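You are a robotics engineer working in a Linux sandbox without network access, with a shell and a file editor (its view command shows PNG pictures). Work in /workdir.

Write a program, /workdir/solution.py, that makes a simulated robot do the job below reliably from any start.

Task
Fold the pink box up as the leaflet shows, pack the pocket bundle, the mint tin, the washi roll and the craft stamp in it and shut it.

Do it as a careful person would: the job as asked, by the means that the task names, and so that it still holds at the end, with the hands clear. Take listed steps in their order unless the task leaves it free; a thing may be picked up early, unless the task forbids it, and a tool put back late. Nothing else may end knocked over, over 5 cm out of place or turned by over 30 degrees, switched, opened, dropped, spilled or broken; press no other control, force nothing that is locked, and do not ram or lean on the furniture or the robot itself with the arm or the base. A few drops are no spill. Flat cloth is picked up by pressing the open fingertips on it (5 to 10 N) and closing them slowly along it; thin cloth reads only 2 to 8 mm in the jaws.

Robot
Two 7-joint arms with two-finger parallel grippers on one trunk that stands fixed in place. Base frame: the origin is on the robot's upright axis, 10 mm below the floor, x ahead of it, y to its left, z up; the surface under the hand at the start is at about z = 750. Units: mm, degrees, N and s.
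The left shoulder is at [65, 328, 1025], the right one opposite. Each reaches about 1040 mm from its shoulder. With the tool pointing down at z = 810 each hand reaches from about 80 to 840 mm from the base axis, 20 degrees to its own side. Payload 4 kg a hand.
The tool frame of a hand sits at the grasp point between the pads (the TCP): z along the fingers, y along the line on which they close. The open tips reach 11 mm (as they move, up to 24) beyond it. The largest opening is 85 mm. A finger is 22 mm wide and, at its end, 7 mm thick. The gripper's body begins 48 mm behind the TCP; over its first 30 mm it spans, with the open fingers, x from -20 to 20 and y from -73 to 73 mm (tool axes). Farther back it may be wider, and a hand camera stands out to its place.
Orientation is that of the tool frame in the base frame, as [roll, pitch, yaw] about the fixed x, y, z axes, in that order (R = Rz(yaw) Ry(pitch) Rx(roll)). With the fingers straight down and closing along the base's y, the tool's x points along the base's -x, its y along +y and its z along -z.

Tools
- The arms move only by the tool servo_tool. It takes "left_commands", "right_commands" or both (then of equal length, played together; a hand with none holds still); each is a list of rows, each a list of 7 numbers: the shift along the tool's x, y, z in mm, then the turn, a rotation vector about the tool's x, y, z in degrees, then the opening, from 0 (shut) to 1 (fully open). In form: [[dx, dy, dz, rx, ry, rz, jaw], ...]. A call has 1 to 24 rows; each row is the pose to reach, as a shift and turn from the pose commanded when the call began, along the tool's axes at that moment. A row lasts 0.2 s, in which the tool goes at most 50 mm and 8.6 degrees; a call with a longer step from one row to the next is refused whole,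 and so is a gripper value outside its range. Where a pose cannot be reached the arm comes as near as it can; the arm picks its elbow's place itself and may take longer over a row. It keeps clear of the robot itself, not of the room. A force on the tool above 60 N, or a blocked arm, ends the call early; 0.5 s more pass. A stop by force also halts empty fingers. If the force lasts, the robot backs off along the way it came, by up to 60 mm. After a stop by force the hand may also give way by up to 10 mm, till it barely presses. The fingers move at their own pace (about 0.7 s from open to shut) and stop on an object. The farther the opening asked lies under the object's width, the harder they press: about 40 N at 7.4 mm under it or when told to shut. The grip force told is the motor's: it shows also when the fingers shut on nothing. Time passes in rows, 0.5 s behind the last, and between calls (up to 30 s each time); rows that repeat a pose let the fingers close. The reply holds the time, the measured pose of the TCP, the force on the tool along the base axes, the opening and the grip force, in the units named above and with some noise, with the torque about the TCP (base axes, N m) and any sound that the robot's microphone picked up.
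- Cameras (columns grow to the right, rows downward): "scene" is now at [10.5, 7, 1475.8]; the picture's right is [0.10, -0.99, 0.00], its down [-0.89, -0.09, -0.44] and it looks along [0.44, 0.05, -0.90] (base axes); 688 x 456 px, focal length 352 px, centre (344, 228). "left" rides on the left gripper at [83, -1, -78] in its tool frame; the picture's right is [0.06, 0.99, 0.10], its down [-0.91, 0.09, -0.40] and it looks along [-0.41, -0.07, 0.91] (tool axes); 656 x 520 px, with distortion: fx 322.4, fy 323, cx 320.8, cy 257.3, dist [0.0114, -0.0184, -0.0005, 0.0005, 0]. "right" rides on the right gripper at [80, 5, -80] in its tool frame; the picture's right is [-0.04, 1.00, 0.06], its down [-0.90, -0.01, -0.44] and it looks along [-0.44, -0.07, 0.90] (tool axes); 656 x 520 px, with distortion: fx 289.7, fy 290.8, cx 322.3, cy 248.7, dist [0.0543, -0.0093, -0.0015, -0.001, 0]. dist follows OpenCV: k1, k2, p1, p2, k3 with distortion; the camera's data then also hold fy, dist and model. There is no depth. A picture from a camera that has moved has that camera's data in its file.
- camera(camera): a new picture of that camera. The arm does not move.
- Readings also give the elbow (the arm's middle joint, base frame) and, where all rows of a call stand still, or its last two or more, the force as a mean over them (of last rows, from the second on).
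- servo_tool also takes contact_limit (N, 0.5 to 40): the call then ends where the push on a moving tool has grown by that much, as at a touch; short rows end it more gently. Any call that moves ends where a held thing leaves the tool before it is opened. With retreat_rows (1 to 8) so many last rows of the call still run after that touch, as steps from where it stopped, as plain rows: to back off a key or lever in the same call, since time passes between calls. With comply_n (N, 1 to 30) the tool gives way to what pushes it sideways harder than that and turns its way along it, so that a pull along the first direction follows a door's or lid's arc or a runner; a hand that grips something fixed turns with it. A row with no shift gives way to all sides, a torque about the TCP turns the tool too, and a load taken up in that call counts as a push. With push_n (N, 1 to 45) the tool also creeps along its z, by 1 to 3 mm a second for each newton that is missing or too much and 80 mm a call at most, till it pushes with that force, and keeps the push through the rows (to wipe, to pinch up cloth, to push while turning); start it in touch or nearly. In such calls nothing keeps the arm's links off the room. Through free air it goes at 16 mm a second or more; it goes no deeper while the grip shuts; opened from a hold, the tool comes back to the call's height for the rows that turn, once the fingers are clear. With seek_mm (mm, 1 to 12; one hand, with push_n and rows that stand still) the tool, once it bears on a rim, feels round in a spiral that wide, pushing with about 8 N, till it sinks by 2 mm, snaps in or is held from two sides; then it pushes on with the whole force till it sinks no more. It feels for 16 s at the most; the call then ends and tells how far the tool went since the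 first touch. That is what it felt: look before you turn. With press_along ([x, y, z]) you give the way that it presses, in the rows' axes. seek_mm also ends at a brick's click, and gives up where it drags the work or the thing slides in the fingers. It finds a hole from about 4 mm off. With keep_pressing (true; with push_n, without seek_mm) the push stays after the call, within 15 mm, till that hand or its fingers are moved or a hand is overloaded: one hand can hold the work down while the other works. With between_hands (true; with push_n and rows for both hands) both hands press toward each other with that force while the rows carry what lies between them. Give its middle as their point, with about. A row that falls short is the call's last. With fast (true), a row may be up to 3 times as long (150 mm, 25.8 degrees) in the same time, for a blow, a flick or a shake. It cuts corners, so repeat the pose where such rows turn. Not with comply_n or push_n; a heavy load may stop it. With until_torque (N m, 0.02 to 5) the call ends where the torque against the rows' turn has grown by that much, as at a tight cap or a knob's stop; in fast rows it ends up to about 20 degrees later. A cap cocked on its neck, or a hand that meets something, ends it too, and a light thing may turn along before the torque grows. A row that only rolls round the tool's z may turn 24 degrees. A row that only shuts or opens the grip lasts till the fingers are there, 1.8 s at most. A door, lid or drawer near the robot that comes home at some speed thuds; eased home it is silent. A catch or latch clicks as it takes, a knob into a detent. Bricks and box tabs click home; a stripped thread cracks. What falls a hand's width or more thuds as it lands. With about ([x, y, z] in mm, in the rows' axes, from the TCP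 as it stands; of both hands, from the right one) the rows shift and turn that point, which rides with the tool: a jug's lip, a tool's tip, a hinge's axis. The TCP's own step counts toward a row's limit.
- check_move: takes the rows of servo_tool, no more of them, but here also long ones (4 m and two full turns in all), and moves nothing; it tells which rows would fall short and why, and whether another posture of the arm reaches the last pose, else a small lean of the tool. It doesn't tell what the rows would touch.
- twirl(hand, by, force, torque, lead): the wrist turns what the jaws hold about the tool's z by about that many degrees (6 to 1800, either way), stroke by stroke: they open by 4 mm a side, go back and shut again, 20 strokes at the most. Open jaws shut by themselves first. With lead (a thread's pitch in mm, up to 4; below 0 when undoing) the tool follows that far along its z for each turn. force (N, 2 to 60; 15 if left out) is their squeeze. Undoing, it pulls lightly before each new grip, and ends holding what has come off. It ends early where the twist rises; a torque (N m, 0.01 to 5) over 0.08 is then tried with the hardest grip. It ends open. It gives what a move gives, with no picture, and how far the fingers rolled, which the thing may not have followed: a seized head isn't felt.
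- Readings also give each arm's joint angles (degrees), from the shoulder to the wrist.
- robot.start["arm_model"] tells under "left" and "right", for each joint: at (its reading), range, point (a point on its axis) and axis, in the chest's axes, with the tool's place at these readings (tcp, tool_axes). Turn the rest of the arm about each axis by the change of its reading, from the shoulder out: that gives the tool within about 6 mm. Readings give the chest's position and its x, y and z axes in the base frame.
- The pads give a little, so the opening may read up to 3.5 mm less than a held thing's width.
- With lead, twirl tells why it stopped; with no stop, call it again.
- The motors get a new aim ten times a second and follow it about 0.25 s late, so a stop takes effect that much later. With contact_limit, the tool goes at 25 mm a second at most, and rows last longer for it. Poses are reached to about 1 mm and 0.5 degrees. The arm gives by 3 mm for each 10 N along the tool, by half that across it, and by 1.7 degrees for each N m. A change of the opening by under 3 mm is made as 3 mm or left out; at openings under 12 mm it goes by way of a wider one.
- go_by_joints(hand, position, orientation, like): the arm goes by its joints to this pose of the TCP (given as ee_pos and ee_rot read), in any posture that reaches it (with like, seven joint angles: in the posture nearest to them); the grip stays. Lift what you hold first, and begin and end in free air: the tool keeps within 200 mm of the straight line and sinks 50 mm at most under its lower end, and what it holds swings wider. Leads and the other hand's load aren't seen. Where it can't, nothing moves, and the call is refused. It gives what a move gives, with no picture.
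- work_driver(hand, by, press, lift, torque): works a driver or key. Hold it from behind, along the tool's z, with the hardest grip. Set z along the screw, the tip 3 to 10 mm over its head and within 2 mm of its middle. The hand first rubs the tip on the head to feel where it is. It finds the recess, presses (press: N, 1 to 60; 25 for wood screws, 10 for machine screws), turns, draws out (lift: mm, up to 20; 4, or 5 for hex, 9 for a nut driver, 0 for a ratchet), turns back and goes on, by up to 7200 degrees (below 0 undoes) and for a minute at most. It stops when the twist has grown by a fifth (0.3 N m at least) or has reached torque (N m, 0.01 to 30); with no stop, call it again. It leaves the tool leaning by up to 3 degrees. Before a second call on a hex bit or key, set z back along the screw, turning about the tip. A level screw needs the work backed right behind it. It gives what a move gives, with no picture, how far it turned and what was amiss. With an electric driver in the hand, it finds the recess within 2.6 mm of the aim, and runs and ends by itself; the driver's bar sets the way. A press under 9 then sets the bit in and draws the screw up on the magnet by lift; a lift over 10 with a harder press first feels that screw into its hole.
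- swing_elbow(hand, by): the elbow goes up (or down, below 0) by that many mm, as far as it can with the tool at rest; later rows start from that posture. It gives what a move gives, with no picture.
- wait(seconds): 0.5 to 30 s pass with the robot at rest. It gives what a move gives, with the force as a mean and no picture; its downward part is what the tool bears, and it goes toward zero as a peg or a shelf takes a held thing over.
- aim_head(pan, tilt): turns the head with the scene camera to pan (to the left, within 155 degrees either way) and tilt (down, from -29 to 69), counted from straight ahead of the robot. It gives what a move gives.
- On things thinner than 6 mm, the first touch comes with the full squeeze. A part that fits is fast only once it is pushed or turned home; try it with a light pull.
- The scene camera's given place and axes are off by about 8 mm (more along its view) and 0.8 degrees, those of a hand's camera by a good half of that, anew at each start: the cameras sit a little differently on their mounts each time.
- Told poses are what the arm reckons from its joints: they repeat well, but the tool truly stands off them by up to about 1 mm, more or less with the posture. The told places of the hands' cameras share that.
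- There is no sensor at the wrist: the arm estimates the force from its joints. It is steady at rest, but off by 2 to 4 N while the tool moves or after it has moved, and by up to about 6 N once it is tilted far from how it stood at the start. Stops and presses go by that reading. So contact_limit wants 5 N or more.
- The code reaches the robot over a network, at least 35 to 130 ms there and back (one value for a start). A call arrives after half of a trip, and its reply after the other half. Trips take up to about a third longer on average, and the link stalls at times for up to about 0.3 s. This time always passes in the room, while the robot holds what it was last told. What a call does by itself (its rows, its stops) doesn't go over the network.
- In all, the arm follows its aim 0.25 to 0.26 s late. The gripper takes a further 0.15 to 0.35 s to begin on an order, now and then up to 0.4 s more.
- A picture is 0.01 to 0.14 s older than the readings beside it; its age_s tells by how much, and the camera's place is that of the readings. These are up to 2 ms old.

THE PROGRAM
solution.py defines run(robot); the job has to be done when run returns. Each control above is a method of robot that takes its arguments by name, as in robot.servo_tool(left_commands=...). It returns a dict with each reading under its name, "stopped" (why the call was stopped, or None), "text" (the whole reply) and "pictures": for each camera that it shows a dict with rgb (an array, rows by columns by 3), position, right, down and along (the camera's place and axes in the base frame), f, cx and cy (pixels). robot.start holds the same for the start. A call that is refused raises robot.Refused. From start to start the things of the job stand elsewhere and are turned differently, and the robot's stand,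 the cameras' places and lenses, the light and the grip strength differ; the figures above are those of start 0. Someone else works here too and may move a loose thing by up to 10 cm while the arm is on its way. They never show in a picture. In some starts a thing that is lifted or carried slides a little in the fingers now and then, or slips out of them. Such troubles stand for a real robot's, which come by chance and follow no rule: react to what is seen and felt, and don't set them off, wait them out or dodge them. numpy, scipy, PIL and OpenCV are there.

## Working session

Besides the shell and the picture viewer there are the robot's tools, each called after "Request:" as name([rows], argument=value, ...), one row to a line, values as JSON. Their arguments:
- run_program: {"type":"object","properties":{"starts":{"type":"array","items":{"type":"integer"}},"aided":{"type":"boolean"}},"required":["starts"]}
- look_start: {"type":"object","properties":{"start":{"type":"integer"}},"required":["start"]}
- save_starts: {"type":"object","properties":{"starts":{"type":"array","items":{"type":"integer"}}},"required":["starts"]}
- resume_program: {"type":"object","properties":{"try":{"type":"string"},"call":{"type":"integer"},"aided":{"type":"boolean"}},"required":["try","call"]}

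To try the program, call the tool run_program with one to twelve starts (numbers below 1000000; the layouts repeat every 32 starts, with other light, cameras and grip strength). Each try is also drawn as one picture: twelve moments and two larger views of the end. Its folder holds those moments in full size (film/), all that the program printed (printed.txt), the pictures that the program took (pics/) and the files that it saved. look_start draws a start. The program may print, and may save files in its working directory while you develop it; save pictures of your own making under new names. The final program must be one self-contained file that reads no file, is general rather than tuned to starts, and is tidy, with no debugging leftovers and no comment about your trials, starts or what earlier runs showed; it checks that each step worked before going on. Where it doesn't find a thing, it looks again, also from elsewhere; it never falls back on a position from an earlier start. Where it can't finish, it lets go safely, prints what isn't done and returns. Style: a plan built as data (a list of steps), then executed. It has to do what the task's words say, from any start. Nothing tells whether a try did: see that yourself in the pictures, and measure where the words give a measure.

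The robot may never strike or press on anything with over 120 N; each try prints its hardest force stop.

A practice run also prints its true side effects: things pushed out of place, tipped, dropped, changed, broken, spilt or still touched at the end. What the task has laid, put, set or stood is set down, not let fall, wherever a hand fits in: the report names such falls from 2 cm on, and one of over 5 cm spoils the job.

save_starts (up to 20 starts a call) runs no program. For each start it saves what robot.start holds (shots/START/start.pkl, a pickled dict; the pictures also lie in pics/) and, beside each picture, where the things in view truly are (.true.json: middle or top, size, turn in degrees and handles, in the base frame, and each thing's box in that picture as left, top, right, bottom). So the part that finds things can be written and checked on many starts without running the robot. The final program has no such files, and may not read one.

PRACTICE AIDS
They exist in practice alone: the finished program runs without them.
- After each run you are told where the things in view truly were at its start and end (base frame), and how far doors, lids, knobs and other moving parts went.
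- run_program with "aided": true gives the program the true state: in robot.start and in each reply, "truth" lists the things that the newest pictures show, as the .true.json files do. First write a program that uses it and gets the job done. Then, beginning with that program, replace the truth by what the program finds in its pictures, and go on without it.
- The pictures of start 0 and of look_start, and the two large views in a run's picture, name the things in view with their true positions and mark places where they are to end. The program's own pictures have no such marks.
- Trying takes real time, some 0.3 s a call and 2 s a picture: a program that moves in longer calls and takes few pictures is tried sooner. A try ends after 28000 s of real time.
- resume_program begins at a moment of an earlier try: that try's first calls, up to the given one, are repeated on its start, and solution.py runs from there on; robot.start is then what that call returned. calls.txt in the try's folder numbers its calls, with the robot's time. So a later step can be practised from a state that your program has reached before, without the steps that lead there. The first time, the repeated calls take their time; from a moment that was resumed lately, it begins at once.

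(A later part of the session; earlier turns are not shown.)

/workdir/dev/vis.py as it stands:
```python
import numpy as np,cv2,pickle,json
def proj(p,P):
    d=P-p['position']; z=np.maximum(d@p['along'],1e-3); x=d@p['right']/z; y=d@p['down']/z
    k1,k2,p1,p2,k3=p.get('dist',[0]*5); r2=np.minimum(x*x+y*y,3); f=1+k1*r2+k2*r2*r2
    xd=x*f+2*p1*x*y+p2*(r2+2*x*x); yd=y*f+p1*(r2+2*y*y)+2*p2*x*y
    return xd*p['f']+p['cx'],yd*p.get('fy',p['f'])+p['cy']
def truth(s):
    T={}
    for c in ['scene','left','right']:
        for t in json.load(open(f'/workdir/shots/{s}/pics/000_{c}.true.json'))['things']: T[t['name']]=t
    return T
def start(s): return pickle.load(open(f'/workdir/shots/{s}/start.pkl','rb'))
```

```bash
cd /workdir && cat src/5_job.py src/1_model.py
```

```text
# ---------------------------------------------------------------- looking, holding and sliding

PARK = vec(380, 370, 1070)
CROSSING = 72                 # height of the fingertips that takes a held thing over the walls


class Job:
    """The robot with all that it has found out so far."""

    def __init__(self, robot):
        self.robot = robot
        self.box = Box((480, -150, 745))
        self.arms = Arms(robot, self.box)
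        self.mounts = {camera: np.zeros(6) for camera in MOUNT_SLACK}
        self.views = []
        self.loose = []               # panels that may have left the table
        self.table = None
        self.spots = []               # rough places of things, from the head's camera
        self.things = {}              # things as a hand's camera last saw them
        self.unpacked = list(KINDS)
        self.may_have_tumbled = False  # of the thing that is being packed
        self.pinned = None

    def view(self, camera):
        picture = self.robot.camera(camera=camera)['pictures'][camera]
        return View(camera, picture, robot_balls(self.arms, camera), self.mounts[camera])

    def believe(self, box):
        self.box.origin, self.box.yaw, self.box.angles = box.origin, box.yaw, box.angles

    def expect(self, angles):
        """Notes about where a stroke has left these panels."""
        self.box.angles.update(angles)
        self.loose += [name for name in angles if name not in self.loose]

    def fix(self, *panels):
        """Notes that these panels are locked square."""
        self.box.angles.update(dict.fromkeys(panels, 90))
        self.loose = [name for name in self.loose if name not in panels]

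    def look(self, *panels, cameras=('scene', 'left', 'right')):
        """Brings the box's place and folds up to date. The named panels may stand at any angle."""
        self.expect({name: self.box.angles[name] for name in panels})
        self.views = views = [self.view(camera) for camera in cameras]

        def settle(box):
            box = fit_box(views, box, self.loose, (12, 5))
            for name in panels:
                box = scan_hinge(views, box, name, span(-30 if 'ear' in name else 0, 126, 3))
            return fit_box(views, box, self.loose, (5, 2))

        box = settle(self.box)
        if support(views, box) < 0.75:
            moved = settle(search_box(views[0], self.box, 160, range(-60, 61, 3)))
            if support(views, moved) > support(views, box) + 0.1:
                box = moved
        if support(views, box) < 0.55:
            raise Failed("the box isn't seen")
        self.believe(box)
        return [box.angles[name] for name in panels]

    def survey(self):
        """With both hands out of the way, looks over the box, the table and the things on it."""
        self.pinned = None
        self.arms.go_both(*[self.arms.way_up(hand, 130) + [Way(self.box.from_base(PARK * (1, side, 1)),
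                                                               down(-self.box.yaw))]
                            for hand, side in HANDS.items()])
        self.look(cameras=('scene',))
        self.table = survey_table(self.views[0], self.box)
        self.spots = spot_things(self.views[0], self.box, self.table, self.unpacked)

    def stand_by(self, hand, y=None, height=110):
        """Takes a hand off the work to its own side."""
        if self.pinned and self.pinned[0] == hand:
            self.pinned = None
        y = 240 * HANDS[hand] if y is None else y
        self.arms.hop(hand, (np.clip(self.arms.tip(hand)[0], -40, 40), y, height))

    def hover(self, hand, spot, axes, gap=0):
        """Brings a hand over a spot of the box, and follows the box if it has moved meanwhile."""
        for _ in range(3):
            self.arms.hop(hand, spot, axes, CROSSING, gap)
            self.look(cameras=('scene', hand))
            if norm((self.arms.tip(hand) - spot)[:2]) < 15:
                break
        self.arms.go(hand, Way(spot, axes))

    def pin(self, hand, x, y, axes, force, pull=(0, 0)):
        """Presses the card to the table with shut fingers, already pulling against the other hand's push."""
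        arms, spot = self.arms, vec(x, y, CARD)
        if self.pinned == (hand, x, y) and arms.force(hand)[2] > force / 2:
            return
        if norm(arms.tip(OTHER[hand]) - spot) < 230 or self.pinned and self.pinned[0] != hand:
            self.stand_by(OTHER[hand], y - 210 * HANDS[hand])
        self.pinned = None
        self.hover(hand, spot + 80 * Z, axes)
        arms.go(hand, Way(spot + 7 * Z, stride=25), Way(spot, stride=4),
                Way(spot, force=-0.6 * force * Z, stride=5), Way(spot, force=(*pull, -force), stride=5))
        if abs(arms.tip(hand)[2] - CARD) > 5 or arms.force(hand)[2] < force / 2:
            raise Failed("the card isn't pinned")
        self.pinned = hand, x, y

    def check_pin(self):
        hand, x, y = self.pinned
        if norm(self.arms.tip(hand)[:2] - (x, y)) > 12:
            raise Failed('the box slid under the pinning hand')

    def let_go(self):
        """Puts back what is being carried and lifts both hands off the work, as far as that goes."""
        arms, self.pinned = self.arms, None
        for hand in sorted(HANDS, key=lambda hand: arms.force(hand)[2]):
            with suppress(Failed, self.robot.Refused):
                if hand == 'left' and arms.carrying:
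                    origin, arms.carrying = arms.carrying, None
                    if arms.grips(hand):
                        arms.hop(hand, origin.tip + 20 * Z, origin.axes, 95, gap=None)
                        arms.go(hand, origin, stride=4, contact_limit=8)
                if arms.gap(hand) > 1.5:
                    arms.go(hand, Way(gap=min(WIDEST, arms.gap(hand) + 10), rows=5))
                arms.rise(hand, 130)
            with suppress(self.robot.Refused):
                if arms.wound_up(hand):
                    arms.unwind(hand, PARK * (1, HANDS[hand], 1))


def park_arms(job):
    """Both arms go elbow-up, out of the head's view of the table."""
    arms = job.arms
    for hand, side in HANDS.items():
        park = PARK * (1, side, 1)
        with suppress(Failed):        # the way by the joints gets round a joint's end
            arms.go(hand, job.box.from_base(park))
        arms.unwind(hand, park)
    job.robot.aim_head(pan=-8, tilt=55)


def find_blank(job):
    for pan, tilt in ((-25, 50), (15, 50), (-8, 42), (-8, 55)):
        job.views = [job.view('scene')]
        box = fit_box(job.views, search_box(job.views[0], job.box, 400, range(-180, 180, 4)), height_slack=10)
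        if agreement(job.views, box).sum() > 110:
            job.believe(box)
            return job.survey()
        job.robot.aim_head(pan=pan, tilt=tilt)
    raise Failed("the flat box isn't seen")


def work_place(job, side, y_work, y_front, y_best, room_near, room_far):
    """Where the box should lie, and whether it lies well enough already.

    The fingers need table beside the near panel and room before the leaflet beside the far one,
    both at y_work; where not both fit, the given side comes first. The things stay beyond y_front.
    """
    box, table = job.box, job.table
    frame = Box(box.origin, table.yaw)
    goal = frame.from_base((450, y_best, box.origin[2]))
    things = frame.from_base(np.reshape([point for _, point in job.spots], (-1, 3)))
    leftmost = things[things[:, 1] > 0, 1].min(initial=np.inf) - 34 - y_front
    goal[1] = min(goal[1], leftmost - 5)
    edge = frame.from_base(table.edge)[0]
    behind = frame.from_base(table.behind)
    low = edge + room_near
    high = behind[abs(behind[:, 1] - goal[1] - y_work) < 90, 0].min(initial=1000) - room_far
    if high - low < 16:
        low = low if side == 'near' else max(high - 16, edge + 90)
        high = low + 16
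    margin = min((high - low) / 2, 14)
    goal[0] = np.clip(goal[0], low + margin, high - margin)
    good = (low < -y_work * sin(box.yaw - table.yaw) < high and abs(goal[0]) < 30
            and leftmost > -8 and abs(goal[1]) < 25 and abs(box.yaw - table.yaw) < 5)
    return Box(frame.to_base(goal), table.yaw), good


def touch_card(job, hand, x, y):
    """Lowers the shut fingers on flat card and so learns the table's height."""
    arms = job.arms
    arms.hop(hand, (x, y, 28))
    if not arms.go(hand, (x, y, -30), stride=3, contact_limit=7):
        raise Failed("the card isn't felt")
    for _ in range(5):
        arms.go(hand, Way((x, y, arms.tip(hand)[2]), force=-9 * Z, rows=3))
        if arms.force(hand)[2] > 4:
            job.box.origin[2] += arms.tip(hand)[2] - CARD
            return
    raise Failed("the card isn't felt")


def slide_blank(job, side):
    """Drags the blank under a fingertip of each hand to where both can work on it."""
    arms, box = job.arms, job.box
    for _ in range(7):
        goal, good = work_place(job, side, 0, 210, -90, 150, 212)
        if good:
            return
        # The fingers slip a little on the card, so they go farther than it should.
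        swing, shift = 1.15 * np.clip(goal.yaw - box.yaw, -50, 50), 1.1 * box.from_base(goal.origin)
        grips = {'left': (vec(-30, 155, CARD), down(0, -10, 18)),
                 'right': (vec(np.clip(swing, -30, 40), -170, CARD), down())}
        touch_card(job, 'right', *grips['right'][0][:2])
        arms.hop('left', grips['left'][0] + 7 * Z, grips['left'][1])
        strokes = []
        for grip, axes in grips.values():
            force = 4 * unit(turn(swing * Z) @ grip + shift - grip) - 10 * Z
            strokes.append([Way(grip, force=-10 * Z, rows=4)] + [
                Way(turn(part * swing * Z) @ grip + part * shift, turn(part * swing * Z) @ axes, force=force)
                for part in span(0, 1, 10 / (3 * abs(swing) + norm(shift)))])
        arms.go_both(*strokes)
        job.believe(Box((*goal.origin[:2], box.origin[2]), box.yaw + swing / 1.15, box.angles))
        job.survey()
    raise Failed("the blank doesn't follow the fingers")


def calibrate_cameras(job):
    """Finds the cameras' errors from pictures of the flat blank, with the table's height known by touch."""
    arms, views, heights = job.arms, [], []
    for hand, side in HANDS.items():
        touch_card(job, hand, 0, 50 * side)
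        heights.append(job.box.origin[2])
        for x, height, yaw in ((0, 90, 80), (0, 90, -80), (-50, 170, 0)):
            arms.hop(hand, (x, 50 * side, height), down(yaw * side))
            views.append(job.view(hand))
        arms.go(hand, job.box.from_base(PARK * (1, side, 1)))
    job.box.origin[2] = np.mean(heights)
    mounts = {camera: mount.copy() for camera, mount in job.mounts.items()}
    job.look(cameras=('scene',))
    scene, = job.views
    box = max((fit_box(views[2::3], Box(job.box.origin + 20 * way, job.box.yaw), reaches=(30, 15, 5))
               for way in (X, Y, -X, -Y)), key=lambda box: support(views, box))
    box = fit_box(views, box, reaches=(12, 6, 3, 2), mounts=mounts)
    mounts['scene'][:3] += (box.origin - job.box.origin) @ scene.axes
    box = fit_box(views + [scene], box, reaches=(10, 4, 2), mounts=mounts)
    if min(support([view], box) for view in views + [scene]) < 0.7:
        raise Failed("the cameras don't agree")
    job.mounts = mounts
    job.believe(box)
    job.survey()


"""Folds the pink mailer box as its leaflet shows, packs the four things in it and shuts it.

One hand pins the card to the table while a fingertip of the other creases a panel past its
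spring-back. A hinged model of the box is fitted to the pictures before and after every stroke.

Box frame: origin on the table under the middle of the box's floor, +Y toward the front wall
(the robot's left), +X away from the robot, Z up. Units: mm, degrees, N and s.
"""
from collections import namedtuple
from contextlib import suppress
from functools import lru_cache
from itertools import combinations, product

import cv2
import numpy as np
from scipy.optimize import least_squares
from scipy.spatial.transform import Rotation


class Failed(Exception):
    """A move or a check didn't go as it should."""


# ---------------------------------------------------------------- geometry

X, Y, Z = np.eye(3)


def vec(*values):
    return np.array(values, float)


def sin(degrees):
    return np.sin(np.radians(degrees))


def cos(degrees):
    return np.cos(np.radians(degrees))


def norm(v):
    return np.linalg.norm(v, axis=-1)


def unit(v):
    return v / np.maximum(norm(v), 1e-9)[..., None]


def turn(rotation_vector):
    return cv2.Rodrigues(np.radians(rotation_vector))[0]


def yaw_of(direction):
    return np.degrees(np.arctan2(direction[1], direction[0]))


def turn_between(a, b):
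    """The rotation vector from axes a to axes b, along a."""
    return np.degrees(Rotation.from_matrix(a.T @ b).as_rotvec())


def span(first, last, step):
    return np.linspace(first, last, int(np.ceil(abs(last - first) / step)) + 1)


def down(yaw=0, lean_x=0, lean_y=0):
    """Axes of a hand that points down, yawed, with its body leaning toward +X and +Y."""
    return turn(vec(-lean_y, lean_x, 0)) @ turn(yaw * Z) @ np.diag([1., -1., -1.])


# ---------------------------------------------------------------- the box

CARD = 3.0
RIM = 52.0                    # height of the folded box
SIDES = {'near': -1, 'far': 1}
Panel = namedtuple('Panel', 'parent hinge out length outline')


def cut_out_blank():
    """The panels as they lie flat. Each outline begins and ends on the panel's hinge."""
    def mirrored(*half):
        return list(half) + [(-x, y) for x, y in reversed(half)]

    table = {
        'floor': (None, (0, 0), (0, 1), 76.5, mirrored((81.5, -76.6), (81.5, 76.5))),
        'front wall': ('floor', (0, 76.5), (0, 1), 49.1, mirrored((81.5, 76.5), (81.5, 125.6))),
        'wall top': ('front wall', (0, 125.6), (0, 1), 6.8, mirrored((78, 125.6), (78, 132.4))),
        'inner wall': ('wall top', (0, 132.4), (0, 1), 47, mirrored((78, 132.4), (76.2, 178.8))),
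        'back wall': ('floor', (0, -76.6), (0, -1), 49.1, mirrored((81.5, -76.6), (81.5, -125.7))),
        'lid': ('back wall', (0, -125.7), (0, -1), 143.3, mirrored((77.2, -125.7), (77.2, -269))),
        'flap': ('lid', (0, -269), (0, -1), 41, mirrored((72, -269), (61, -310))),
    }
    for side, s in SIDES.items():
        def on_side(*points):
            return [(s * x, y) for x, y in points]

        table[side + ' side'] = ('floor', (s * 81.5, 0), (s, 0), 49,
                                 on_side((81.5, -73.3), (130.5, -73.3), (130.5, 73.3), (81.5, 73.3)))
        table[side + ' front ear'] = (side + ' side', (s * 106, 73.3), (0, 1), 58.7,
                                      on_side((84, 73.3), (84, 132.6), (118.5, 132.6), (128.6, 112), (128.6, 73.3)))
        table[side + ' back ear'] = (side + ' side', (s * 106, -73.3), (0, -1), 55.7,
                                     on_side((84, -73.3), (84, -129.7), (118.7, -129.7), (128.6, -110), (128.6, -73.3)))
        table[side + ' wing'] = ('lid', (s * 77.2, -200), (s, 0), 41,
                                 on_side((77.2, -131), (91, -136.5), (101.5, -146.5), (110, -160), (118.2, -180),
                                         (118.2, -248), (77.2, -263)))
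    return {name: Panel(parent, vec(*hinge, CARD / 2), vec(*out, 0), length, np.array(outline, float))
            for name, (parent, hinge, out, length, outline) in table.items()}


PANELS = cut_out_blank()


class Box:
    """Where the box lies and how far each of its panels is folded."""

    def __init__(self, origin=(0, 0, 0), yaw=0.0, angles=None):
        self.origin = vec(*origin)
        self.yaw = yaw
        self.angles = {**dict.fromkeys(PANELS, 0.0), **(angles or {})}

    @property
    def axes(self):
        return turn(self.yaw * Z)

    def to_base(self, points):
        return self.origin + np.asarray(points, float) @ self.axes.T

    def from_base(self, points):
        return (np.asarray(points, float) - self.origin) @ self.axes

    def folded(self, angles):
        return Box(self.origin, self.yaw, {**self.angles, **angles})

    def frames(self):
        """For each panel, the axes and the shift that take the flat blank's points to the base frame."""
        frames = {}
        for name, panel in PANELS.items():
            axes, shift = frames[panel.parent] if panel.parent else (self.axes, self.origin)
            fold = turn(vec(panel.out[1], -panel.out[0], 0) * self.angles[name])
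            frames[name] = axes @ fold, shift + axes @ (panel.hinge - fold @ panel.hinge)
        return frames
```

```bash
cd /workdir && cat src/4_table.py; cat dev/exp_drop.py; cat dev/build.py
```

```text
# ---------------------------------------------------------------- seeing the table and the things

# The inset is how far the clearest outline (the stamp's printed frame) lies inside the rim.
Kind = namedtuple('Kind', 'cue round size inset least_support')
KINDS = {
    'pocket bundle': Kind('green', False, vec(59, 45.5, 18.5), 0, 0.44),
    'mint tin': Kind('green', True, vec(49.5, 49.5, 20), 0, 0.55),
    'washi roll': Kind('yellow', True, vec(44, 44, 18), 0, 0.55),
    'craft stamp': Kind('print', False, vec(50, 28, 20), 2, 0.47),
}
THING_HEIGHT = 19.0
STENCIL = 44                  # half the side of a square that holds any of them
Solid = namedtuple('Solid', 'centre axes size round support', defaults=(False, 0))
Table = namedtuple('Table', 'edge yaw behind')


def tint(chart, near):
    """Greenness and yellowness of each cell, counted from the table's colour in the near cells."""
    chroma = chart.colour[..., 1:2] - chart.colour[..., ::2]
    return chroma - np.median(chroma[near & chart.seen], 0)


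def ink(chart):
    """How much (0 to 1) each cell looks like a thin dark line."""
    grey = blur(chart.colour.mean(-1), 2 / chart.step)
    return np.clip((blur(grey, 5 / chart.step) - grey - 0.03) / 0.1, 0, 1)


def foreign(chart, box, ahead):
    """The wide areas ahead of the table's edge that are neither table nor box, such as the leaflet."""
    card = chart.covered_by(box)
    differs = (norm(blur(tint(chart, chart.grown(card, 90) & ~card), 3 / chart.step)) > 0.09) | (ink(chart) > 0.1)
    differs &= ahead & chart.seen & ~chart.grown(card, 12)
    _, labels, stats, _ = cv2.connectedComponentsWithStats(np.uint8(chart.grown(differs, 3)))
    wide = differs & (stats[:, 2:4].max(1) * chart.step > 240)[labels]
    return ~chart.grown(~chart.grown(wide, 100), 97)


def survey_table(view, box):
    """A point on the table's front edge, the yaw of that edge, and the outline of what stands behind."""
    chart = Map(view, box.origin, 450, 2.5)
    valid = chart.seen & ~chart.grown(chart.covered_by(box), 12)
    slope = np.clip(norm(np.gradient(chart.colour, axis=0)) / 0.12, 0, 1)
    layers = np.float32(np.dstack([slope * valid, valid]))
    size, lines = len(slope), []
    for yaw in span(-20, 20, 0.4):
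        shear = np.tan(np.radians(yaw))
        summed = cv2.warpAffine(layers, np.float32([[1, 0, 0], [shear, 1, -shear * (size // 2)]]),
                                (size, size)).sum(1)[:size // 2 - 15]
        lines += [(score, row, yaw) for row, score in enumerate(summed[:, 0] / (summed[:, 1] + 20))]
    good = 0.7 * max(lines)[0]
    nearest = max(row for score, row, _ in lines if score > good)
    _, row, yaw = max(line for line in lines if line[1] > nearest - 6)
    behind = foreign(chart, box, chart.points[..., 0] > box.origin[0])
    return Table(chart.points[row, size // 2], yaw, chart.points[behind])


def on_table(table, points):
    return (points - table.edge) @ turn(table.yaw * Z)[:, 0] > 12


def cue_maps(chart, near):
    """How strongly each cell looks like the middle of a green, a yellow or a printed thing."""
    green, yellow = np.moveaxis(tint(chart, near), -1, 0)
    green = np.clip((green - 0.15) / 0.2, 0, 1)
    yellow = np.clip((yellow - 0.1) / 0.4, 0, 1) * (1 - green)
    return {'green': green, 'yellow': yellow, 'print': ink(chart)}


def spot_things(view, box, table, names):
    """Rough places of these things on the table, as pairs of cue and point, the likeliest first."""
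    chart = Map(view, box.origin + vec(0, 200, THING_HEIGHT / 2), 550, 2.5)
    card = chart.covered_by(box)
    ahead = on_table(table, chart.points)
    free = ahead & ~chart.grown(card, 7) & ~chart.grown(foreign(chart, box, ahead) | ~chart.seen, 12)
    cues = cue_maps(chart, chart.grown(card, 90) & ~card)
    cues['print'] *= box.from_base(chart.points)[..., 1] > -60        # the lid's shadow looks like print
    spots = []
    for cue in (kind.cue for name, kind in KINDS.items() if name in names):
        blob = blur(cues[cue] * free, 13 / chart.step)
        (xx, xy), (_, yy) = (np.gradient(part) for part in np.gradient(blob))
        roundness = -(xx + yy) - np.hypot(xx - yy, 2 * xy)
        cell = np.unravel_index(np.argmax(roundness * free), blob.shape)
        if blob[cell] > 0.08:
            spots.append((cue, chart.points[cell]))
            free &= norm(chart.points - chart.points[cell]) > 42
    return spots


def distance_to(solid, points):
    """How far points lie outside a block or a disc."""
    local = abs((points - solid.centre) @ solid.axes)
    if solid.round:
        local[..., :2] = norm(local[..., :2])[..., None] * (1, 0)
    beyond = local - solid.size / 2
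    return norm(np.maximum(beyond, 0)) + np.minimum(beyond.max(-1), 0)


@lru_cache(maxsize=None)
def mark_edges(is_round, count=24, as_prism=False):
    """Points on the edges of a solid of size 1, the piece of edge at each, and the two faces that meet there.

    The count is that on an edge or a quarter circle. As a prism, a disc also has edges across its rim.
    """
    if is_round:
        ring = [turn(k * 90 / count * Z) @ X for k in range(4 * count + 1)]
        marks = [((a + b) / 2, np.cross(a, b) * np.pi / 4 / count, (a, b)) for b in (Z, -Z) for a in ring[1:]]
        marks += [(unit(a + b) / 2, Z, (a, b)) for a, b in zip(ring, ring[1:]) if as_prism]
    else:
        marks = [((a + b + k * np.cross(a, b)) / 2, np.cross(a, b) / count, (a, b))
                 for a, b in combinations((X, Y, Z, -X, -Y, -Z), 2) if a @ b == 0
                 for k in np.linspace(-1, 1, count) * (0.97 - 1 / count)]
    return [np.array(column) for column in zip(*marks)]


def edge_points(solid, count=24):
    return solid.centre + (mark_edges(solid.round, count)[0] * solid.size) @ solid.axes.T


def upper_edges(solid):
    """Points on the edges that show from above, and the doubled direction there, as long as the piece of edge."""
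    _, pieces, faces = mark_edges(solid.round)
    shows = np.clip((faces @ solid.axes[2]).max(1) / 0.3 - 0.4, 0, 1)
    x, y, _ = solid.axes @ (pieces * solid.size).T
    doubled = np.column_stack([y * y - x * x, -2 * x * y]) * (shows / (np.hypot(x, y) + 1e-9))[:, None]
    return edge_points(solid)[shows > 0], doubled[shows > 0]


def sharp_edges(chart):
    """For each cell the doubled direction of the edge there, of length 0 (none, or a soft shadow) to 1."""
    layers = chart.colour @ np.float32([[1, 1, 1], [4, -4, 0], [0, 3, -3]]).T / 3
    along_x, along_y = np.gradient(blur(layers, 0.6) - blur(layers, 2), axis=(0, 1))
    xx, xy, yy = (blur((a * b).sum(-1), 0.8) for a, b in ((along_x, along_x), (along_x, along_y), (along_y, along_y)))
    energy = xx + yy
    floor = 0.3 * blur(energy, 2.5) + 4 * np.median(energy[chart.seen])
    return np.float32(np.dstack([xx - yy, 2 * xy]) * (chart.seen / (energy + floor))[..., None])


def match_outline(chart, edges, kind, sizes, yaws, likely):
    """The flat-lying thing whose outline lies best on the edges, among the likely cells."""
    inner = (slice(STENCIL, -STENCIL),) * 2
    found = []
    for size, yaw in product(sizes, [0] if kind.round else yaws):
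        axes = turn(yaw * Z)
        points, doubled = upper_edges(Solid(STENCIL, axes, size - 2 * kind.inset, kind.round))
        stencil = np.zeros((2 * STENCIL + 1, 2 * STENCIL + 1, 2), np.float32)
        np.add.at(stencil, tuple(np.round(points[:, :2]).astype(int).T), unit(doubled) / len(points))
        scores = cv2.matchTemplate(edges, stencil, cv2.TM_CCORR) * likely[inner]
        _, score, _, (column, row) = cv2.minMaxLoc(scores)
        found.append(Solid(chart.points[inner][row, column] - THING_HEIGHT / 2 * Z, axes, size, kind.round, score))
    return max(found, key=lambda thing: thing.support)


def floor_under(box, place):
    return box.origin[2] + CARD * (abs(box.from_base(place)[:2]).max() < 80)


def see_things(view, box, table, place):
    """The things that a close picture shows lying flat within 130 mm of a place."""
    chart = Map(view, vec(*place[:2], floor_under(box, place) + THING_HEIGHT), 130 + STENCIL, 1)
    edges, free = sharp_edges(chart), on_table(table, chart.points)
    cues = cue_maps(chart, free & ~chart.covered_by(box))
    green, printed = (blur(cues[cue] * chart.seen, 14) > 0.09 for cue in ('green', 'print'))
    grey = chart.colour.mean(-1)
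    printed &= blur(abs(grey - blur(grey, 3)), 5) > 0.085
    ring = cv2.circle(np.zeros((35, 35)), (17, 17), 16, 1, 2)
    yellow = cv2.filter2D(chart.colour @ (0, 1, -1), -1, ring / ring.sum()) > 0.38
    things = {}
    # The tin's lid may glare white, so it is known by its shape.
    for name, likely in (('washi roll', yellow), ('mint tin', ~yellow), ('pocket bundle', green),
                         ('craft stamp', printed & ~green)):
        kind = KINDS[name]
        thing = match_outline(chart, edges, kind, np.outer(span(0.92, 1.08, 0.041), kind.size), range(0, 180, 4),
                              free & likely)
        if thing.support > kind.least_support:
            things[name] = thing
            free &= distance_to(thing, chart.points) > 3
    return things


def still_there(view, kind, thing):
    """Whether a flat-lying thing is where it was seen."""
    chart = Map(view, thing.centre + THING_HEIGHT / 2 * Z, 4 + STENCIL, 1)
    return match_outline(chart, sharp_edges(chart), kind, np.outer((0.98, 1, 1.03), thing.size),
                         yaw_of(thing.axes[:, 0]) + span(-4, 4, 2), chart.seen).support > 0.62 * thing.support


# ---------------------------------------------------------------- seeing a thing that has tumbled

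SEARCHED = 140                # half the side of the square that is searched
CLUTTER = 0.3                 # how well an edge has to show before it counts for a pose


def card_slabs(box):
    """The panels as solids."""
    slabs = []
    for panel, (axes, shift) in zip(PANELS.values(), box.frames().values()):
        low, high = vec(*panel.outline.min(0), 0), vec(*panel.outline.max(0), CARD)
        slabs.append(Solid(axes @ (low + high) / 2 + shift, axes, high - low))
    return slabs


class Witness:
    """What one view tells about poses of a thing: edges that nothing else explains, and card that isn't pink."""

    def __init__(self, view, box, table, place, others):
        chart = Map(view, place + THING_HEIGHT * Z, SEARCHED + 50, 1)
        self.eye, self.corner, self.side = np.float32(view.position), np.float32(chart.points[0, 0]), len(chart.seen)
        depth = card_depth(stacked_frames(box), view.position, chart.points.reshape(-1, 3))
        card = self.eye[2] + unit(chart.points - self.eye)[..., 2] * depth.reshape(chart.seen.shape)
        cover = card                  # the height below which a point is hidden
        for other in others:
            outline = cv2.convexHull(np.column_stack(self.cells(*edge_points(other).T)[::-1]))
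            cover = np.maximum(cover, cv2.fillConvexPoly(np.zeros_like(cover), outline, other.centre[2]))
        printed_rings = [other._replace(size=other.size - (9, 9, 0)) for other in others if other.round]
        known = np.vstack([edge_points(solid, 80) for solid in card_slabs(box) + others + printed_rings])
        unexplained = ~chart.grown(self.marked(known[known[:, 2] > cover[self.cells(*known.T)] - 6]), 3)
        bare_card = ~chart.grown(np.isinf(card) | (cover > card), 2)
        pink = np.median(chart.pink[bare_card]) if bare_card.sum() > 2000 else -np.inf
        off_colour = np.clip((pink - blur(chart.pink, 1.5) - 0.15) / 0.1, 0, 1) * bare_card
        self.layers = np.dstack([sharp_edges(chart) * unexplained[..., None], unexplained, off_colour])
        telling = (chart.seen & on_table(table, view.on_level(chart.points, place[2]))
                   & ~chart.grown(self.marked(table.behind), 15))
        self.cover = np.where(telling, cover, np.inf)
        self.evidence = self.layers

    def cells(self, x, y, z):
        scale = (self.corner[2] - self.eye[2]) / (z - self.eye[2])
        return tuple(np.int32(np.clip(eye - corner + 0.5 + (value - eye) * scale, 0, self.side - 1))
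                     for value, eye, corner in zip((x, y), self.eye, self.corner))

    def marked(self, points):
        mask = np.zeros((self.side, self.side), bool)
        mask[self.cells(*points.T)] = True
        return mask

    def soften(self, sigma):
        self.evidence = blur(self.layers, sigma)
        self.evidence[..., :2] *= np.hypot(1, sigma / 1.4)

    def support(self, wire_frame, centres, axes):
        """For each pose, about the length of the edges that should show and do, less some for those that don't."""
        marks, pieces, faces = wire_frame
        offsets, middles = axes.transpose(1, 0, 2) @ marks.T, centres.T[..., None]
        x, y, z = middles + offsets
        cells = self.cells(x, y, z)
        eye = np.einsum('ni,nij->nj', self.eye - centres, axes)
        first, second = (eye @ face.T > (marks * face).sum(1) for face in faces.transpose(1, 0, 2))
        sharp = faces.prod(1).sum(1) < 0.5
        shows = np.where(sharp, first | second, first ^ second) & (z > self.cover[cells] - 3)
        dx, dy, dz = axes.transpose(1, 0, 2) @ pieces.T
        dz /= z - self.eye[2]
        dx, dy = dx - (x - self.eye[0]) * dz, dy - (y - self.eye[1]) * dz
        length = np.sqrt(dx * dx + dy * dy + 1e-6)
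        square, slanting, unexplained, _ = self.evidence[cells].transpose(2, 0, 1)
        off_colour = self.evidence[..., 3][self.cells(*middles + 0.8 * offsets)]
        borne_out = (square * (dy * dy - dx * dx) - 2 * slanting * dx * dy) / length
        return ((borne_out + (off_colour / 4 - CLUTTER * unexplained) * length) * shows).sum(1)


def settled(thing, box):
    """A thing lies on a face unless it clearly leans, and on the floor unless it is well above it."""
    up = max((*thing.axes.T, *-thing.axes.T), key=lambda axis: axis[2])
    if up[2] > cos(13):
        thing = thing._replace(axes=Rotation.align_vectors([Z], [up])[0].as_matrix() @ thing.axes)
    above_floor = edge_points(thing)[:, 2].min() - floor_under(box, thing.centre)
    return thing._replace(centre=thing.centre - above_floor * Z) if above_floor < 7 else thing


def see_tumbled(views, box, table, kind, place, others):
    """The pose, any way up, in which a thing's edges agree with pictures from several sides, if there is one.

    Poses (centre, quaternion, scale) are drawn at random; ever fewer of the best climb on ever sharper edges.
    """
    place, chance, count = vec(*place[:2], box.origin[2]), np.random.default_rng(0), 200000
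    witnesses = [Witness(view, box, table, place, others) for view in views]
    marks, pieces, faces = mark_edges(kind.round, 6, as_prism=True)
    marks, pieces, faces = np.float32(marks * kind.size), np.float32(pieces * kind.size), np.float32(faces)

    def rate(poses):
        if len(poses) > 500:
            return np.concatenate([rate(half) for half in np.array_split(poses, 2)])
        centres = np.float32(poses[:, :3])
        axes = np.float32(Rotation.from_quat(poses[:, 3:7]).as_matrix() * poses[:, 7:, None])
        clash = np.maximum(0, place[2] - 2 - centres[:, 2] - (axes[:, 2] @ marks.T).min(1))
        clash += sum(np.maximum(0, 7 - distance_to(other, centres)) for other in others)
        return np.mean([witness.support((marks, pieces, faces), centres, axes) for witness in witnesses], 0) - 4 * clash

    angles = chance.uniform(-180, 180, (count, 3))
    angles = np.where(chance.random((count, 3)) < (0.5, 0.6, 0), angles // 90 * 90, angles)
    turns = Rotation.from_euler('xyz', angles, degrees=True)
    heights = np.clip(chance.uniform(-25, 30, count), 1, 22) - (turns.as_matrix()[:, 2] @ marks.T).min(1)
    shifts = np.column_stack([chance.uniform(-SEARCHED, SEARCHED, (count, 2)), heights])
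    poses = np.column_stack([place + shifts, turns.as_quat(), np.ones(count)])
    for kept, sigma, steps in ((count, 3, 0), (5000, 2.5, 14), (600, 1.5, 30), (80, 0.6, 80)):
        for witness in witnesses:
            witness.soften(sigma)
        poses = poses[:kept]
        ratings = rate(poses)
        for _ in range(steps):
            stride = chance.uniform(0.2, 1, (kept, 1)) * (0.5 + sigma) * vec(1, 1, 1, *[0.03] * 4, 0.015)
            trials = chance.normal(poses, stride)
            trials[:, 7] = np.clip(trials[:, 7], 0.92, 1.08)
            tried = rate(trials)
            poses, ratings = np.where((tried > ratings)[:, None], trials, poses), np.maximum(tried, ratings)
        poses = poses[np.argsort(-ratings)]
    centre, quaternion, scale = np.split(poses[0], (3, 7))
    thing = Solid(centre, Rotation.from_quat(quaternion).as_matrix(), kind.size * scale, kind.round, ratings.max())
    return settled(thing, box) if thing.support > 32 else None


# dev only: let each thing fall somewhere along its carry
import random
_set=set_in_box; _dropped={}
def set_in_box(job,name,grip):
    if _dropped.get(name,0)>=DROPS: return _set(job,name,grip)
    _dropped[name]=_dropped.get(name,0)+1
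    rnd=random.Random(int(job.box.origin[0]*1000)+len(name)+SEED); A=job.arms; play=A.play
    def fake(rows,**o):
        del A.play; r=rows['left']; r=r+r[-1:]*4; P=[job.box.from_base(p) for p,a,g in r]
        O=[job.box.from_base(t.centre) for t in other_things(job,name)]
        hard=lambda p:35<p[1]<95 or any(norm((p-o)[:2])<40 for o in O)
        K=list(range(3,len(r)-4)); k=rnd.choices(K,[6 if hard(P[k+1]) else 1 for k in K])[0]
        r=r[:k]+[(p,a,grip.width+8) for p,a,g in r[k:k+2]]; r+=r[-1:]*3
        play({'left':r}); print(f'DROP {name} row {k} at',fmt(P[k+1]))
        play({'left':[(*r[-1][:2],grip.width-7)]*4}); raise Failed('dev drop')
    A.play=fake
    _set(job,name,grip)
_seek=seek
def seek(job,name):
    try: return _seek(job,name)
    finally:
        t=job.robot.T.get(name)
        if t: print('TRUE',name,fmt(job.box.from_base(t['centre'])),'yaw',round(t['yaw']-job.box.yaw),'tilt',t.get('tilt'))
_pack=pack
def pack2(job,name):
    for _ in range(DROPS+2):
        try: return _pack(job,name)
        except (Failed,job.robot.Refused) as e:
            if 'dev drop' not in str(e): print('pack',name,e)
            job.let_go()
            if "isn't" in str(e): break
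    print('GAVE UP',name)
PLAN[:]=[(t,pack2 if f is _pack else f,*a) for t,f,*a in PLAN]
DROPS=1; SEED=0
#!/usr/bin/env python3
# build.py final | [last=N] [cheat=1] [res=RUN:STEP] [tries=N] [extra=file]
import sys,glob,pickle,base64
a=dict(x.split('=') if '=' in x else (x,1) for x in sys.argv[1:])
s=''.join(open(f).read() for f in sorted(glob.glob('/workdir/src/[0-9]*.py')))
if 'final' not in a:
    st=None
    if 'res' in a:
        r,k=a['res'].split(':'); d=glob.glob('/workdir/runs/%03d_start%s'%(int(r.split('.')[0]),(r.split('.')+['*'])[1]))[0]; b=pickle.load(open(d+'/rec.pkl','rb'))['states'][int(k)]
        st=base64.b64encode(b); print('resume',d.split('/')[-1],'call',pickle.loads(b)['n'])
    s+=open('/workdir/dev/wrap.py').read()+f"STATE={st!r}\nLAST={a.get('last')}\nCHEAT={a.get('cheat',0)}\n"+(f"TRIES={a['tries']}\n" if 'tries' in a else '')
    if 'extra' in a: s+=open(a['extra']).read()
compile(s,'s','exec'); open('/workdir/solution.py','w').write(s)
```

```bash
cd /workdir && python3 dev/build.py final && cat dev/wrap.py && cat dev/L && cat dev/load.py && ls runs | tail -25
```

```text
# ======== dev wrapper
import pickle,base64,traceback,time
_log=open('log.txt','w')
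def print(*a): _log.write(' '.join(str(x) for x in a)+'\n'); _log.flush()
TN=lambda n:n.replace('pink box ','').replace('left','far').replace('right','near').replace('lid ','')
def fmt(v,d=0): return '['+','.join(f'{x:.{d}f}' for x in v)+']'
class Proxy:
    def __init__(s,r):
        s.r=r; s.n=0; s.Refused=r.Refused; s.start=r.start; s.T={}; s.age={}; s.clock=0; s.job=None; s.old={}; s.note(r.start)
    def note(s,x):
        t=x.get('truth') or []; t=t['things'] if isinstance(t,dict) else t
        for k in t: s.T[TN(k['name'])]=k; s.age[TN(k['name'])]=s.n
        s.clock=x.get('clock',s.clock)
    def box(s):
        T=s.T
        if 'pink box' not in T: return None
        A=[(0,0)];B=[T['pink box']['centre'][:2]]
        for k in ('far side','near side','front wall','back wall'):
            if k in T and s.age[k]>=s.age['pink box']: A.append(PANELS[k].hinge[:2]);B.append(T[k]['pivot'][:2])
        yaw=T['pink box']['yaw']%360-180; c=(np.array(B)-np.array(A)@turn(yaw*Z)[:2,:2].T).mean(0)
        return Box((*c,(T['pink box']['foot_top_z'][0]+T['pink box']['centre'][2]-1.5)/2),yaw,{k:v['now'] for k,v in T.items() if 'now' in v})
    def __getattr__(s,k):
        f=getattr(s.r,k)
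        def g(**a):
            s.n+=1; x=f(**a); s.note(x)
            ex=' | '.join(l for l in x['text'].split('\n') if l and not l.startswith(('clock','stops so far','left_','right_','chest','head pan','left joints allow','right joints allow','hardest press')))
            if k!='camera' and ex and 'as much as was asked' not in ex: print(f'  #{s.n} NOTE',ex.replace('the commanded pose is now the measured one','')[:170])
            if k in('servo_tool','wait') and s.job:
                A=s.job.arms; old=A.reading; A.reading=x
                an={''.join(w[0] for w in k.split()):v['now'] for k,v in s.T.items() if 'now' in v and k!='far wing'}
                if 'far wing' in s.T: an['Fw']=s.T['far wing']['now']
                ch={k:v for k,v in an.items() if abs(v-s.old.get(k,0))>1.9}; s.old.update(ch)
                t=s.box(); bx=''
                if t is not None:
                    d=vec(*s.job.box.from_base(t.origin)[:2],t.yaw-s.job.box.yaw); q=vec(*t.origin[:2],t.yaw)
                    if norm(q-s.old.get('box',0))>1.4: s.old['box']=q; bx='box'+fmt(d,1)
                for k2 in KINDS:
                    if k2 in s.T:
                        q=vec(*s.T[k2]['centre'])
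                        if norm(q-s.old.get(k2,q))>1.9 or k2 not in s.old: s.old[k2]=q; bx+=f" {k2.split()[1]}{fmt(s.job.box.from_base(q))}{s.T[k2]['yaw']-s.job.box.yaw:.0f}"+(f"/tilt{s.T[k2]['tilt']:.0f}" if s.T[k2].get('tilt') else '')
                print(f'    .{s.n}',*[f"{h[0]}{fmt(A.tip(h),1)} F{fmt(A.force(h))}"+(f" g{A.gap(h):.1f}/{x[h+'_finger_force']:.0f}" if A.gap(h)>1 else '') for h in HANDS if h+'_commands' in a],*[f'{k}={v:.0f}' for k,v in ch.items()],bx); A.reading=old
            return x
        return g
REC=[]
_view=Job.view
def view(s,c):
    v=_view(s,c); v.n=s.robot.n
    REC.append(dict(kind='view',n=v.n,cam=c,pic={k:x for k,x in v.picture.items() if k!='rgb'},balls=v.balls,mount=s.mounts[c].copy(),T=dict(s.robot.T),box=vars(s.box.folded({})),table=s.table and tuple(s.table),unpacked=list(s.unpacked))); return v
Job.view=view
def cmp(s,panels=()):
    t=s.robot.box(); b=s.box; o=f"#{s.robot.n} t={s.robot.clock:.0f} {fmt(b.origin)}{b.yaw:.1f}"
    if s.views: a=agreement(s.views,b); o+=f" s{a.sum()/(len(a)+1e-9):.2f}"
    if t is None: return o+' '+' '.join(f"{k}={b.angles[k]:.0f}" for k in panels)
    return o+f" e{fmt([*(b.origin-t.origin),b.yaw-t.yaw],1)} "+' '.join(f"{k}={b.angles[k]:.0f}/{t.angles[k]:.0f}" for k in PANELS if k in panels or (abs(b.angles[k]-t.angles[k])>7 and s.robot.age.get(k,0)>s.robot.n-3))
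_look=Job.look
def look(s,*p,**k):
    r=dict(kind='look',panels=p,before=vars(s.box.folded({})),loose=list(s.loose),mounts={c:m.copy() for c,m in s.mounts.items()}); REC.append(r)
    try: x=_look(s,*p,**k)
    finally:
        t=s.robot.box(); r.update(views=[v.n for v in s.views],true=t and vars(t),after=vars(s.box.folded({})),fresh=[k for k,n in s.robot.age.items() if n>s.robot.n-len(s.views)]); print('  look',cmp(s,p))
    if t and CHEAT:
        if norm((t.origin-s.box.origin)[:2])>(4 if s.mounts['left'].any() else 35): s.box.origin[:2]=t.origin[:2]; s.box.yaw=t.yaw; print('  CHEAT pose')
        for n in p:
            if abs(t.angles[n]-s.box.angles[n])>6 and n in r['fresh']: s.box.angles[n]=t.angles[n]; print('  CHEAT',n)
        x=[s.box.angles[n] for n in p]
    return x
Job.look=look
_see=see_things
def see_things(view,box,table,place):
    f=_see(view,box,table,place); REC[-1]['place']=place; T=REC[-1]['T']
    print(f'  thing #{view.n} at',fmt(box.from_base(place)[:2]),*[f"{n.split()[1]} {t.support:.2f}"+(fmt((t.centre-T[n]['centre'])[:2]) if n in T else '@'+fmt(box.from_base(t.centre)[:2])) for n,t in f.items()]); return f
_still=still_there
def still_there(view,kind,thing):
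    x=_still(view,kind,thing); REC[-1]['still2']=tuple(thing)
    if not x: print('not there:',view.n)
    return x
_tum=see_tumbled
def see_tumbled(views,box,table,kind,place,others):
    t0=time.time(); t=_tum(views,box,table,kind,place,others); n=[k for k in KINDS if KINDS[k] is kind][0]; T=REC[-1]['T'].get(n)
    REC.append(dict(kind='tumbled',views=[v.n for v in views],name=n,place=place,others=[tuple(o) for o in others],box=vars(box.folded({})),T=REC[-1]['T']))
    if t is None: print(f'3D #{views[-1].n} {n.split()[1]} none'); return t
    print(f'3D #{views[-1].n} {n.split()[1]} s{t.support:.0f}',fmt(box.from_base(t.centre)),f'tilt{np.degrees(np.arccos(min(1,abs(t.axes[2,2])))):.0f}'+(f"/{T.get('tilt')} e{fmt(t.centre-T['centre'])}" if T else ''),f'{time.time()-t0:.0f}s'); return t
_cg=choose_grip
def choose_grip(job,name,thing):
    g=_cg(job,name,thing); print(f'  grip cost {g.cost:.0f} w{g.width:.0f} gap{g.way.gap:.0f} pitch{g.pitch} fits{int(g.fits)}',fmt(g.way.tip),'y',fmt(g.way.axes[:,1],2)); return g
_mt=cv2.matchTemplate
def _mt2(a,b,m):
    x=_mt(a,b,m)
    if m==cv2.TM_CCOEFF_NORMED: print('  lid print',round(float(x[10:15,10:15].max()),2),round(float(x.max()),2),cv2.minMaxLoc(x)[3])
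    return x
cv2.matchTemplate=_mt2
def run(robot):
    P=Proxy(robot); first=0
    if STATE:
        st=pickle.loads(base64.b64decode(STATE)); first=st['step']; P.n=st['n']; P.start={**st['reading'],'arm_model':st['model']}
    job=P.job=Job(P)
    if STATE:
        job.believe(Box(**st['box'])); job.arms.aim=st['aim']; vars(job).update(st['job']); job.table=st['table'] and Table(*st['table'])
        job.views=[job.view('scene')]; job.things={k:Solid(*v) for k,v in st.get('things',{}).items()}
    ST={}
    def wrap(i,f):
        def g(job,*a):
            ST.setdefault(i,pickle.dumps(dict(step=i,things={k:tuple(v) for k,v in job.things.items()},n=P.n,reading={k:v for k,v in job.arms.reading.items() if k not in('pictures','truth')},model=job.arms.model,box=vars(job.box),aim=job.arms.aim,table=job.table and (*job.table[:2],job.table[2][::5].astype('f4')),job={k:v for k,v in vars(job).items() if k not in('robot','box','arms','views','table','things')})))
            print(f'== {i} {f.__name__}',*a,cmp(job)); f(job,*a)
        return g
    try: carry_out(job,[(t,wrap(i,f),*a) for i,(t,f,*a) in enumerate(PLAN)][first:LAST])
    except Exception: print('CRASH',traceback.format_exc())
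    print('== end',cmp(job,PANELS))
    pickle.dump(dict(rec=REC,states=ST),open('rec.pkl','wb'))
#!/bin/bash
# L run[.start] [from-step [to-step]] : detail ; L -s run[.start]... : summary ; L -f run : failures and notes only
dirs(){ r=${1%%.*}; s='*'; [[ $1 == *.* ]] && s=${1##*.}; ls -dv /workdir/runs/$(printf %03d $r)_start$s; }
if [ "$1" = -s ]; then shift; for r in "$@"; do for d in $(dirs $r); do echo "--- ${d##*/}"; grep -v '^    \.\|^done' $d/log.txt | sed 's/^\(== [0-9][^#]*\)#.*/\1/' | cut -c1-170; done; done
elif [ "$1" = -f ]; then shift; for r in "$@"; do for d in $(dirs $r); do echo "--- ${d##*/}"; awk '/^== [0-9]/{k=$2;next} /^    \.|^done|^  look|^== end|^  thing|heard: click/{next} {print k": "$0}' $d/log.txt | cut -c1-150; done; done
else d=$(dirs $1); awk -v a=${2:-0} -v b=${3:-${2:-99}} '/^== [0-9]/{k=$2} k>=a&&k<=b' $d/log.txt | cut -c1-170; fi
import glob,sys,time,pickle,json,os
for f in sorted(glob.glob('/workdir/src/[0-9]*.py')): exec(compile(open(f).read(),f,'exec'))
sys.path.insert(0,'/workdir/dev')
from vis import truth,start
np.set_printoptions(precision=1,suppress=True,linewidth=170)
_S=start(3)
class Stub: pass
def arms_of(reading,box=None,model=None):
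    r=Stub(); r.start={'arm_model':model or _S['arm_model'],**reading}; return Arms(r,box or Box())
def draw(view,box,scale=2,reach=2):
    im=cv2.resize(view.picture['rgb'][...,::-1].copy(),None,fx=scale,fy=scale,interpolation=cv2.INTER_CUBIC)
    m=match_rims(view,box,reach)
    if m is None: return im
    A,T=stacked_frames(box); px=view.project(np.einsum('nij,nj->ni',A[m.panel],m.point)+T[m.panel])
    for p,s in zip(px,m.strength): cv2.circle(im,tuple(int(round(x)) for x in (p+.5)*scale-.5),1,(0,255,0) if s>.6 else (255,0,0),-1)
    return im
def runs(*rs): return [f"{int(d.split('/')[-1][:3])}.{d.split('start')[-1]}" for r in rs for d in sorted(glob.glob('/workdir/runs/%03d_start%s'%(int(str(r).split('.')[0]),(str(r).split('.')+['*'])[1])),key=lambda d:int(d.split('start')[-1]))]
def rundir(r): r=runs(r)[0].split('.'); return f'/workdir/runs/{int(r[0]):03d}_start{r[1]}'
def recs(r):
    R=pickle.load(open(rundir(r)+'/rec.pkl','rb'))['rec']; F=sorted(glob.glob(rundir(r)+'/pics/*.png'),key=lambda f:int(f.split('/')[-1].split('_')[0])); V=[x for x in R if x['kind']=='view']
    assert len(F)>=len(V),(len(F),len(V))
    for x,f in zip(V,F[-len(V):]): assert x['cam'] in f; x['file']=f
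    return R
def getview(r,x,mount=None):
    rgb=cv2.imread(x['file'])[...,::-1]
    v=View(x['cam'],{**x['pic'],'rgb':rgb},x['balls'],x['mount'] if mount is None else mount); v.n=x['n']; v.rec=x; return v
def vrecs(r): return {x['n']:x for x in recs(r) if x['kind']=='view'}
def sheet(ims,cols,f='/workdir/v/a.png'):
    H=max(i.shape[0] for i in ims);W=max(i.shape[1] for i in ims); M=np.zeros((-(-len(ims)//cols)*H,cols*W,3),'u1')
    for k,i in enumerate(ims): M[k//cols*H:k//cols*H+i.shape[0],k%cols*W:k%cols*W+i.shape[1]]=i
    cv2.imwrite(f,M)
def edge_res(V,box,D):
    A,T=stacked_frames(box)
    for m in match_all(V,box,3):
        px=m.view.project(np.einsum('nij,nj->ni',A[m.panel],m.point)+T[m.panel]); r=((m.pixel-px)*m.across).sum(1)/((m.slack-.5)/.6)
        for k,p,x,s in zip(m.panel,m.point,r,m.strength):
            i=np.argmin(norm((RIM_POINT-p)[:,:2])+99*(RIM_PANEL!=k)); o=RIM_OUT[i]
            if s>.6: D.setdefault((list(PANELS)[k].replace('near ','').replace('far ',''),round(float(o[0]*np.sign(p[0])),2)+0,round(float(o[1]),2)+0),[]).append(x)
    return D
069_start16
069_start17
069_start4
069_start7
070_start4
071_start130
071_start132
071_start133
071_start134
071_start135
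071_start136
071_start138
071_start143
071_start144
071_start145
071_start146
071_start147
072_start148
072_start149
072_start150
072_start151
072_start152
072_start153
072_start154
072_start155
```

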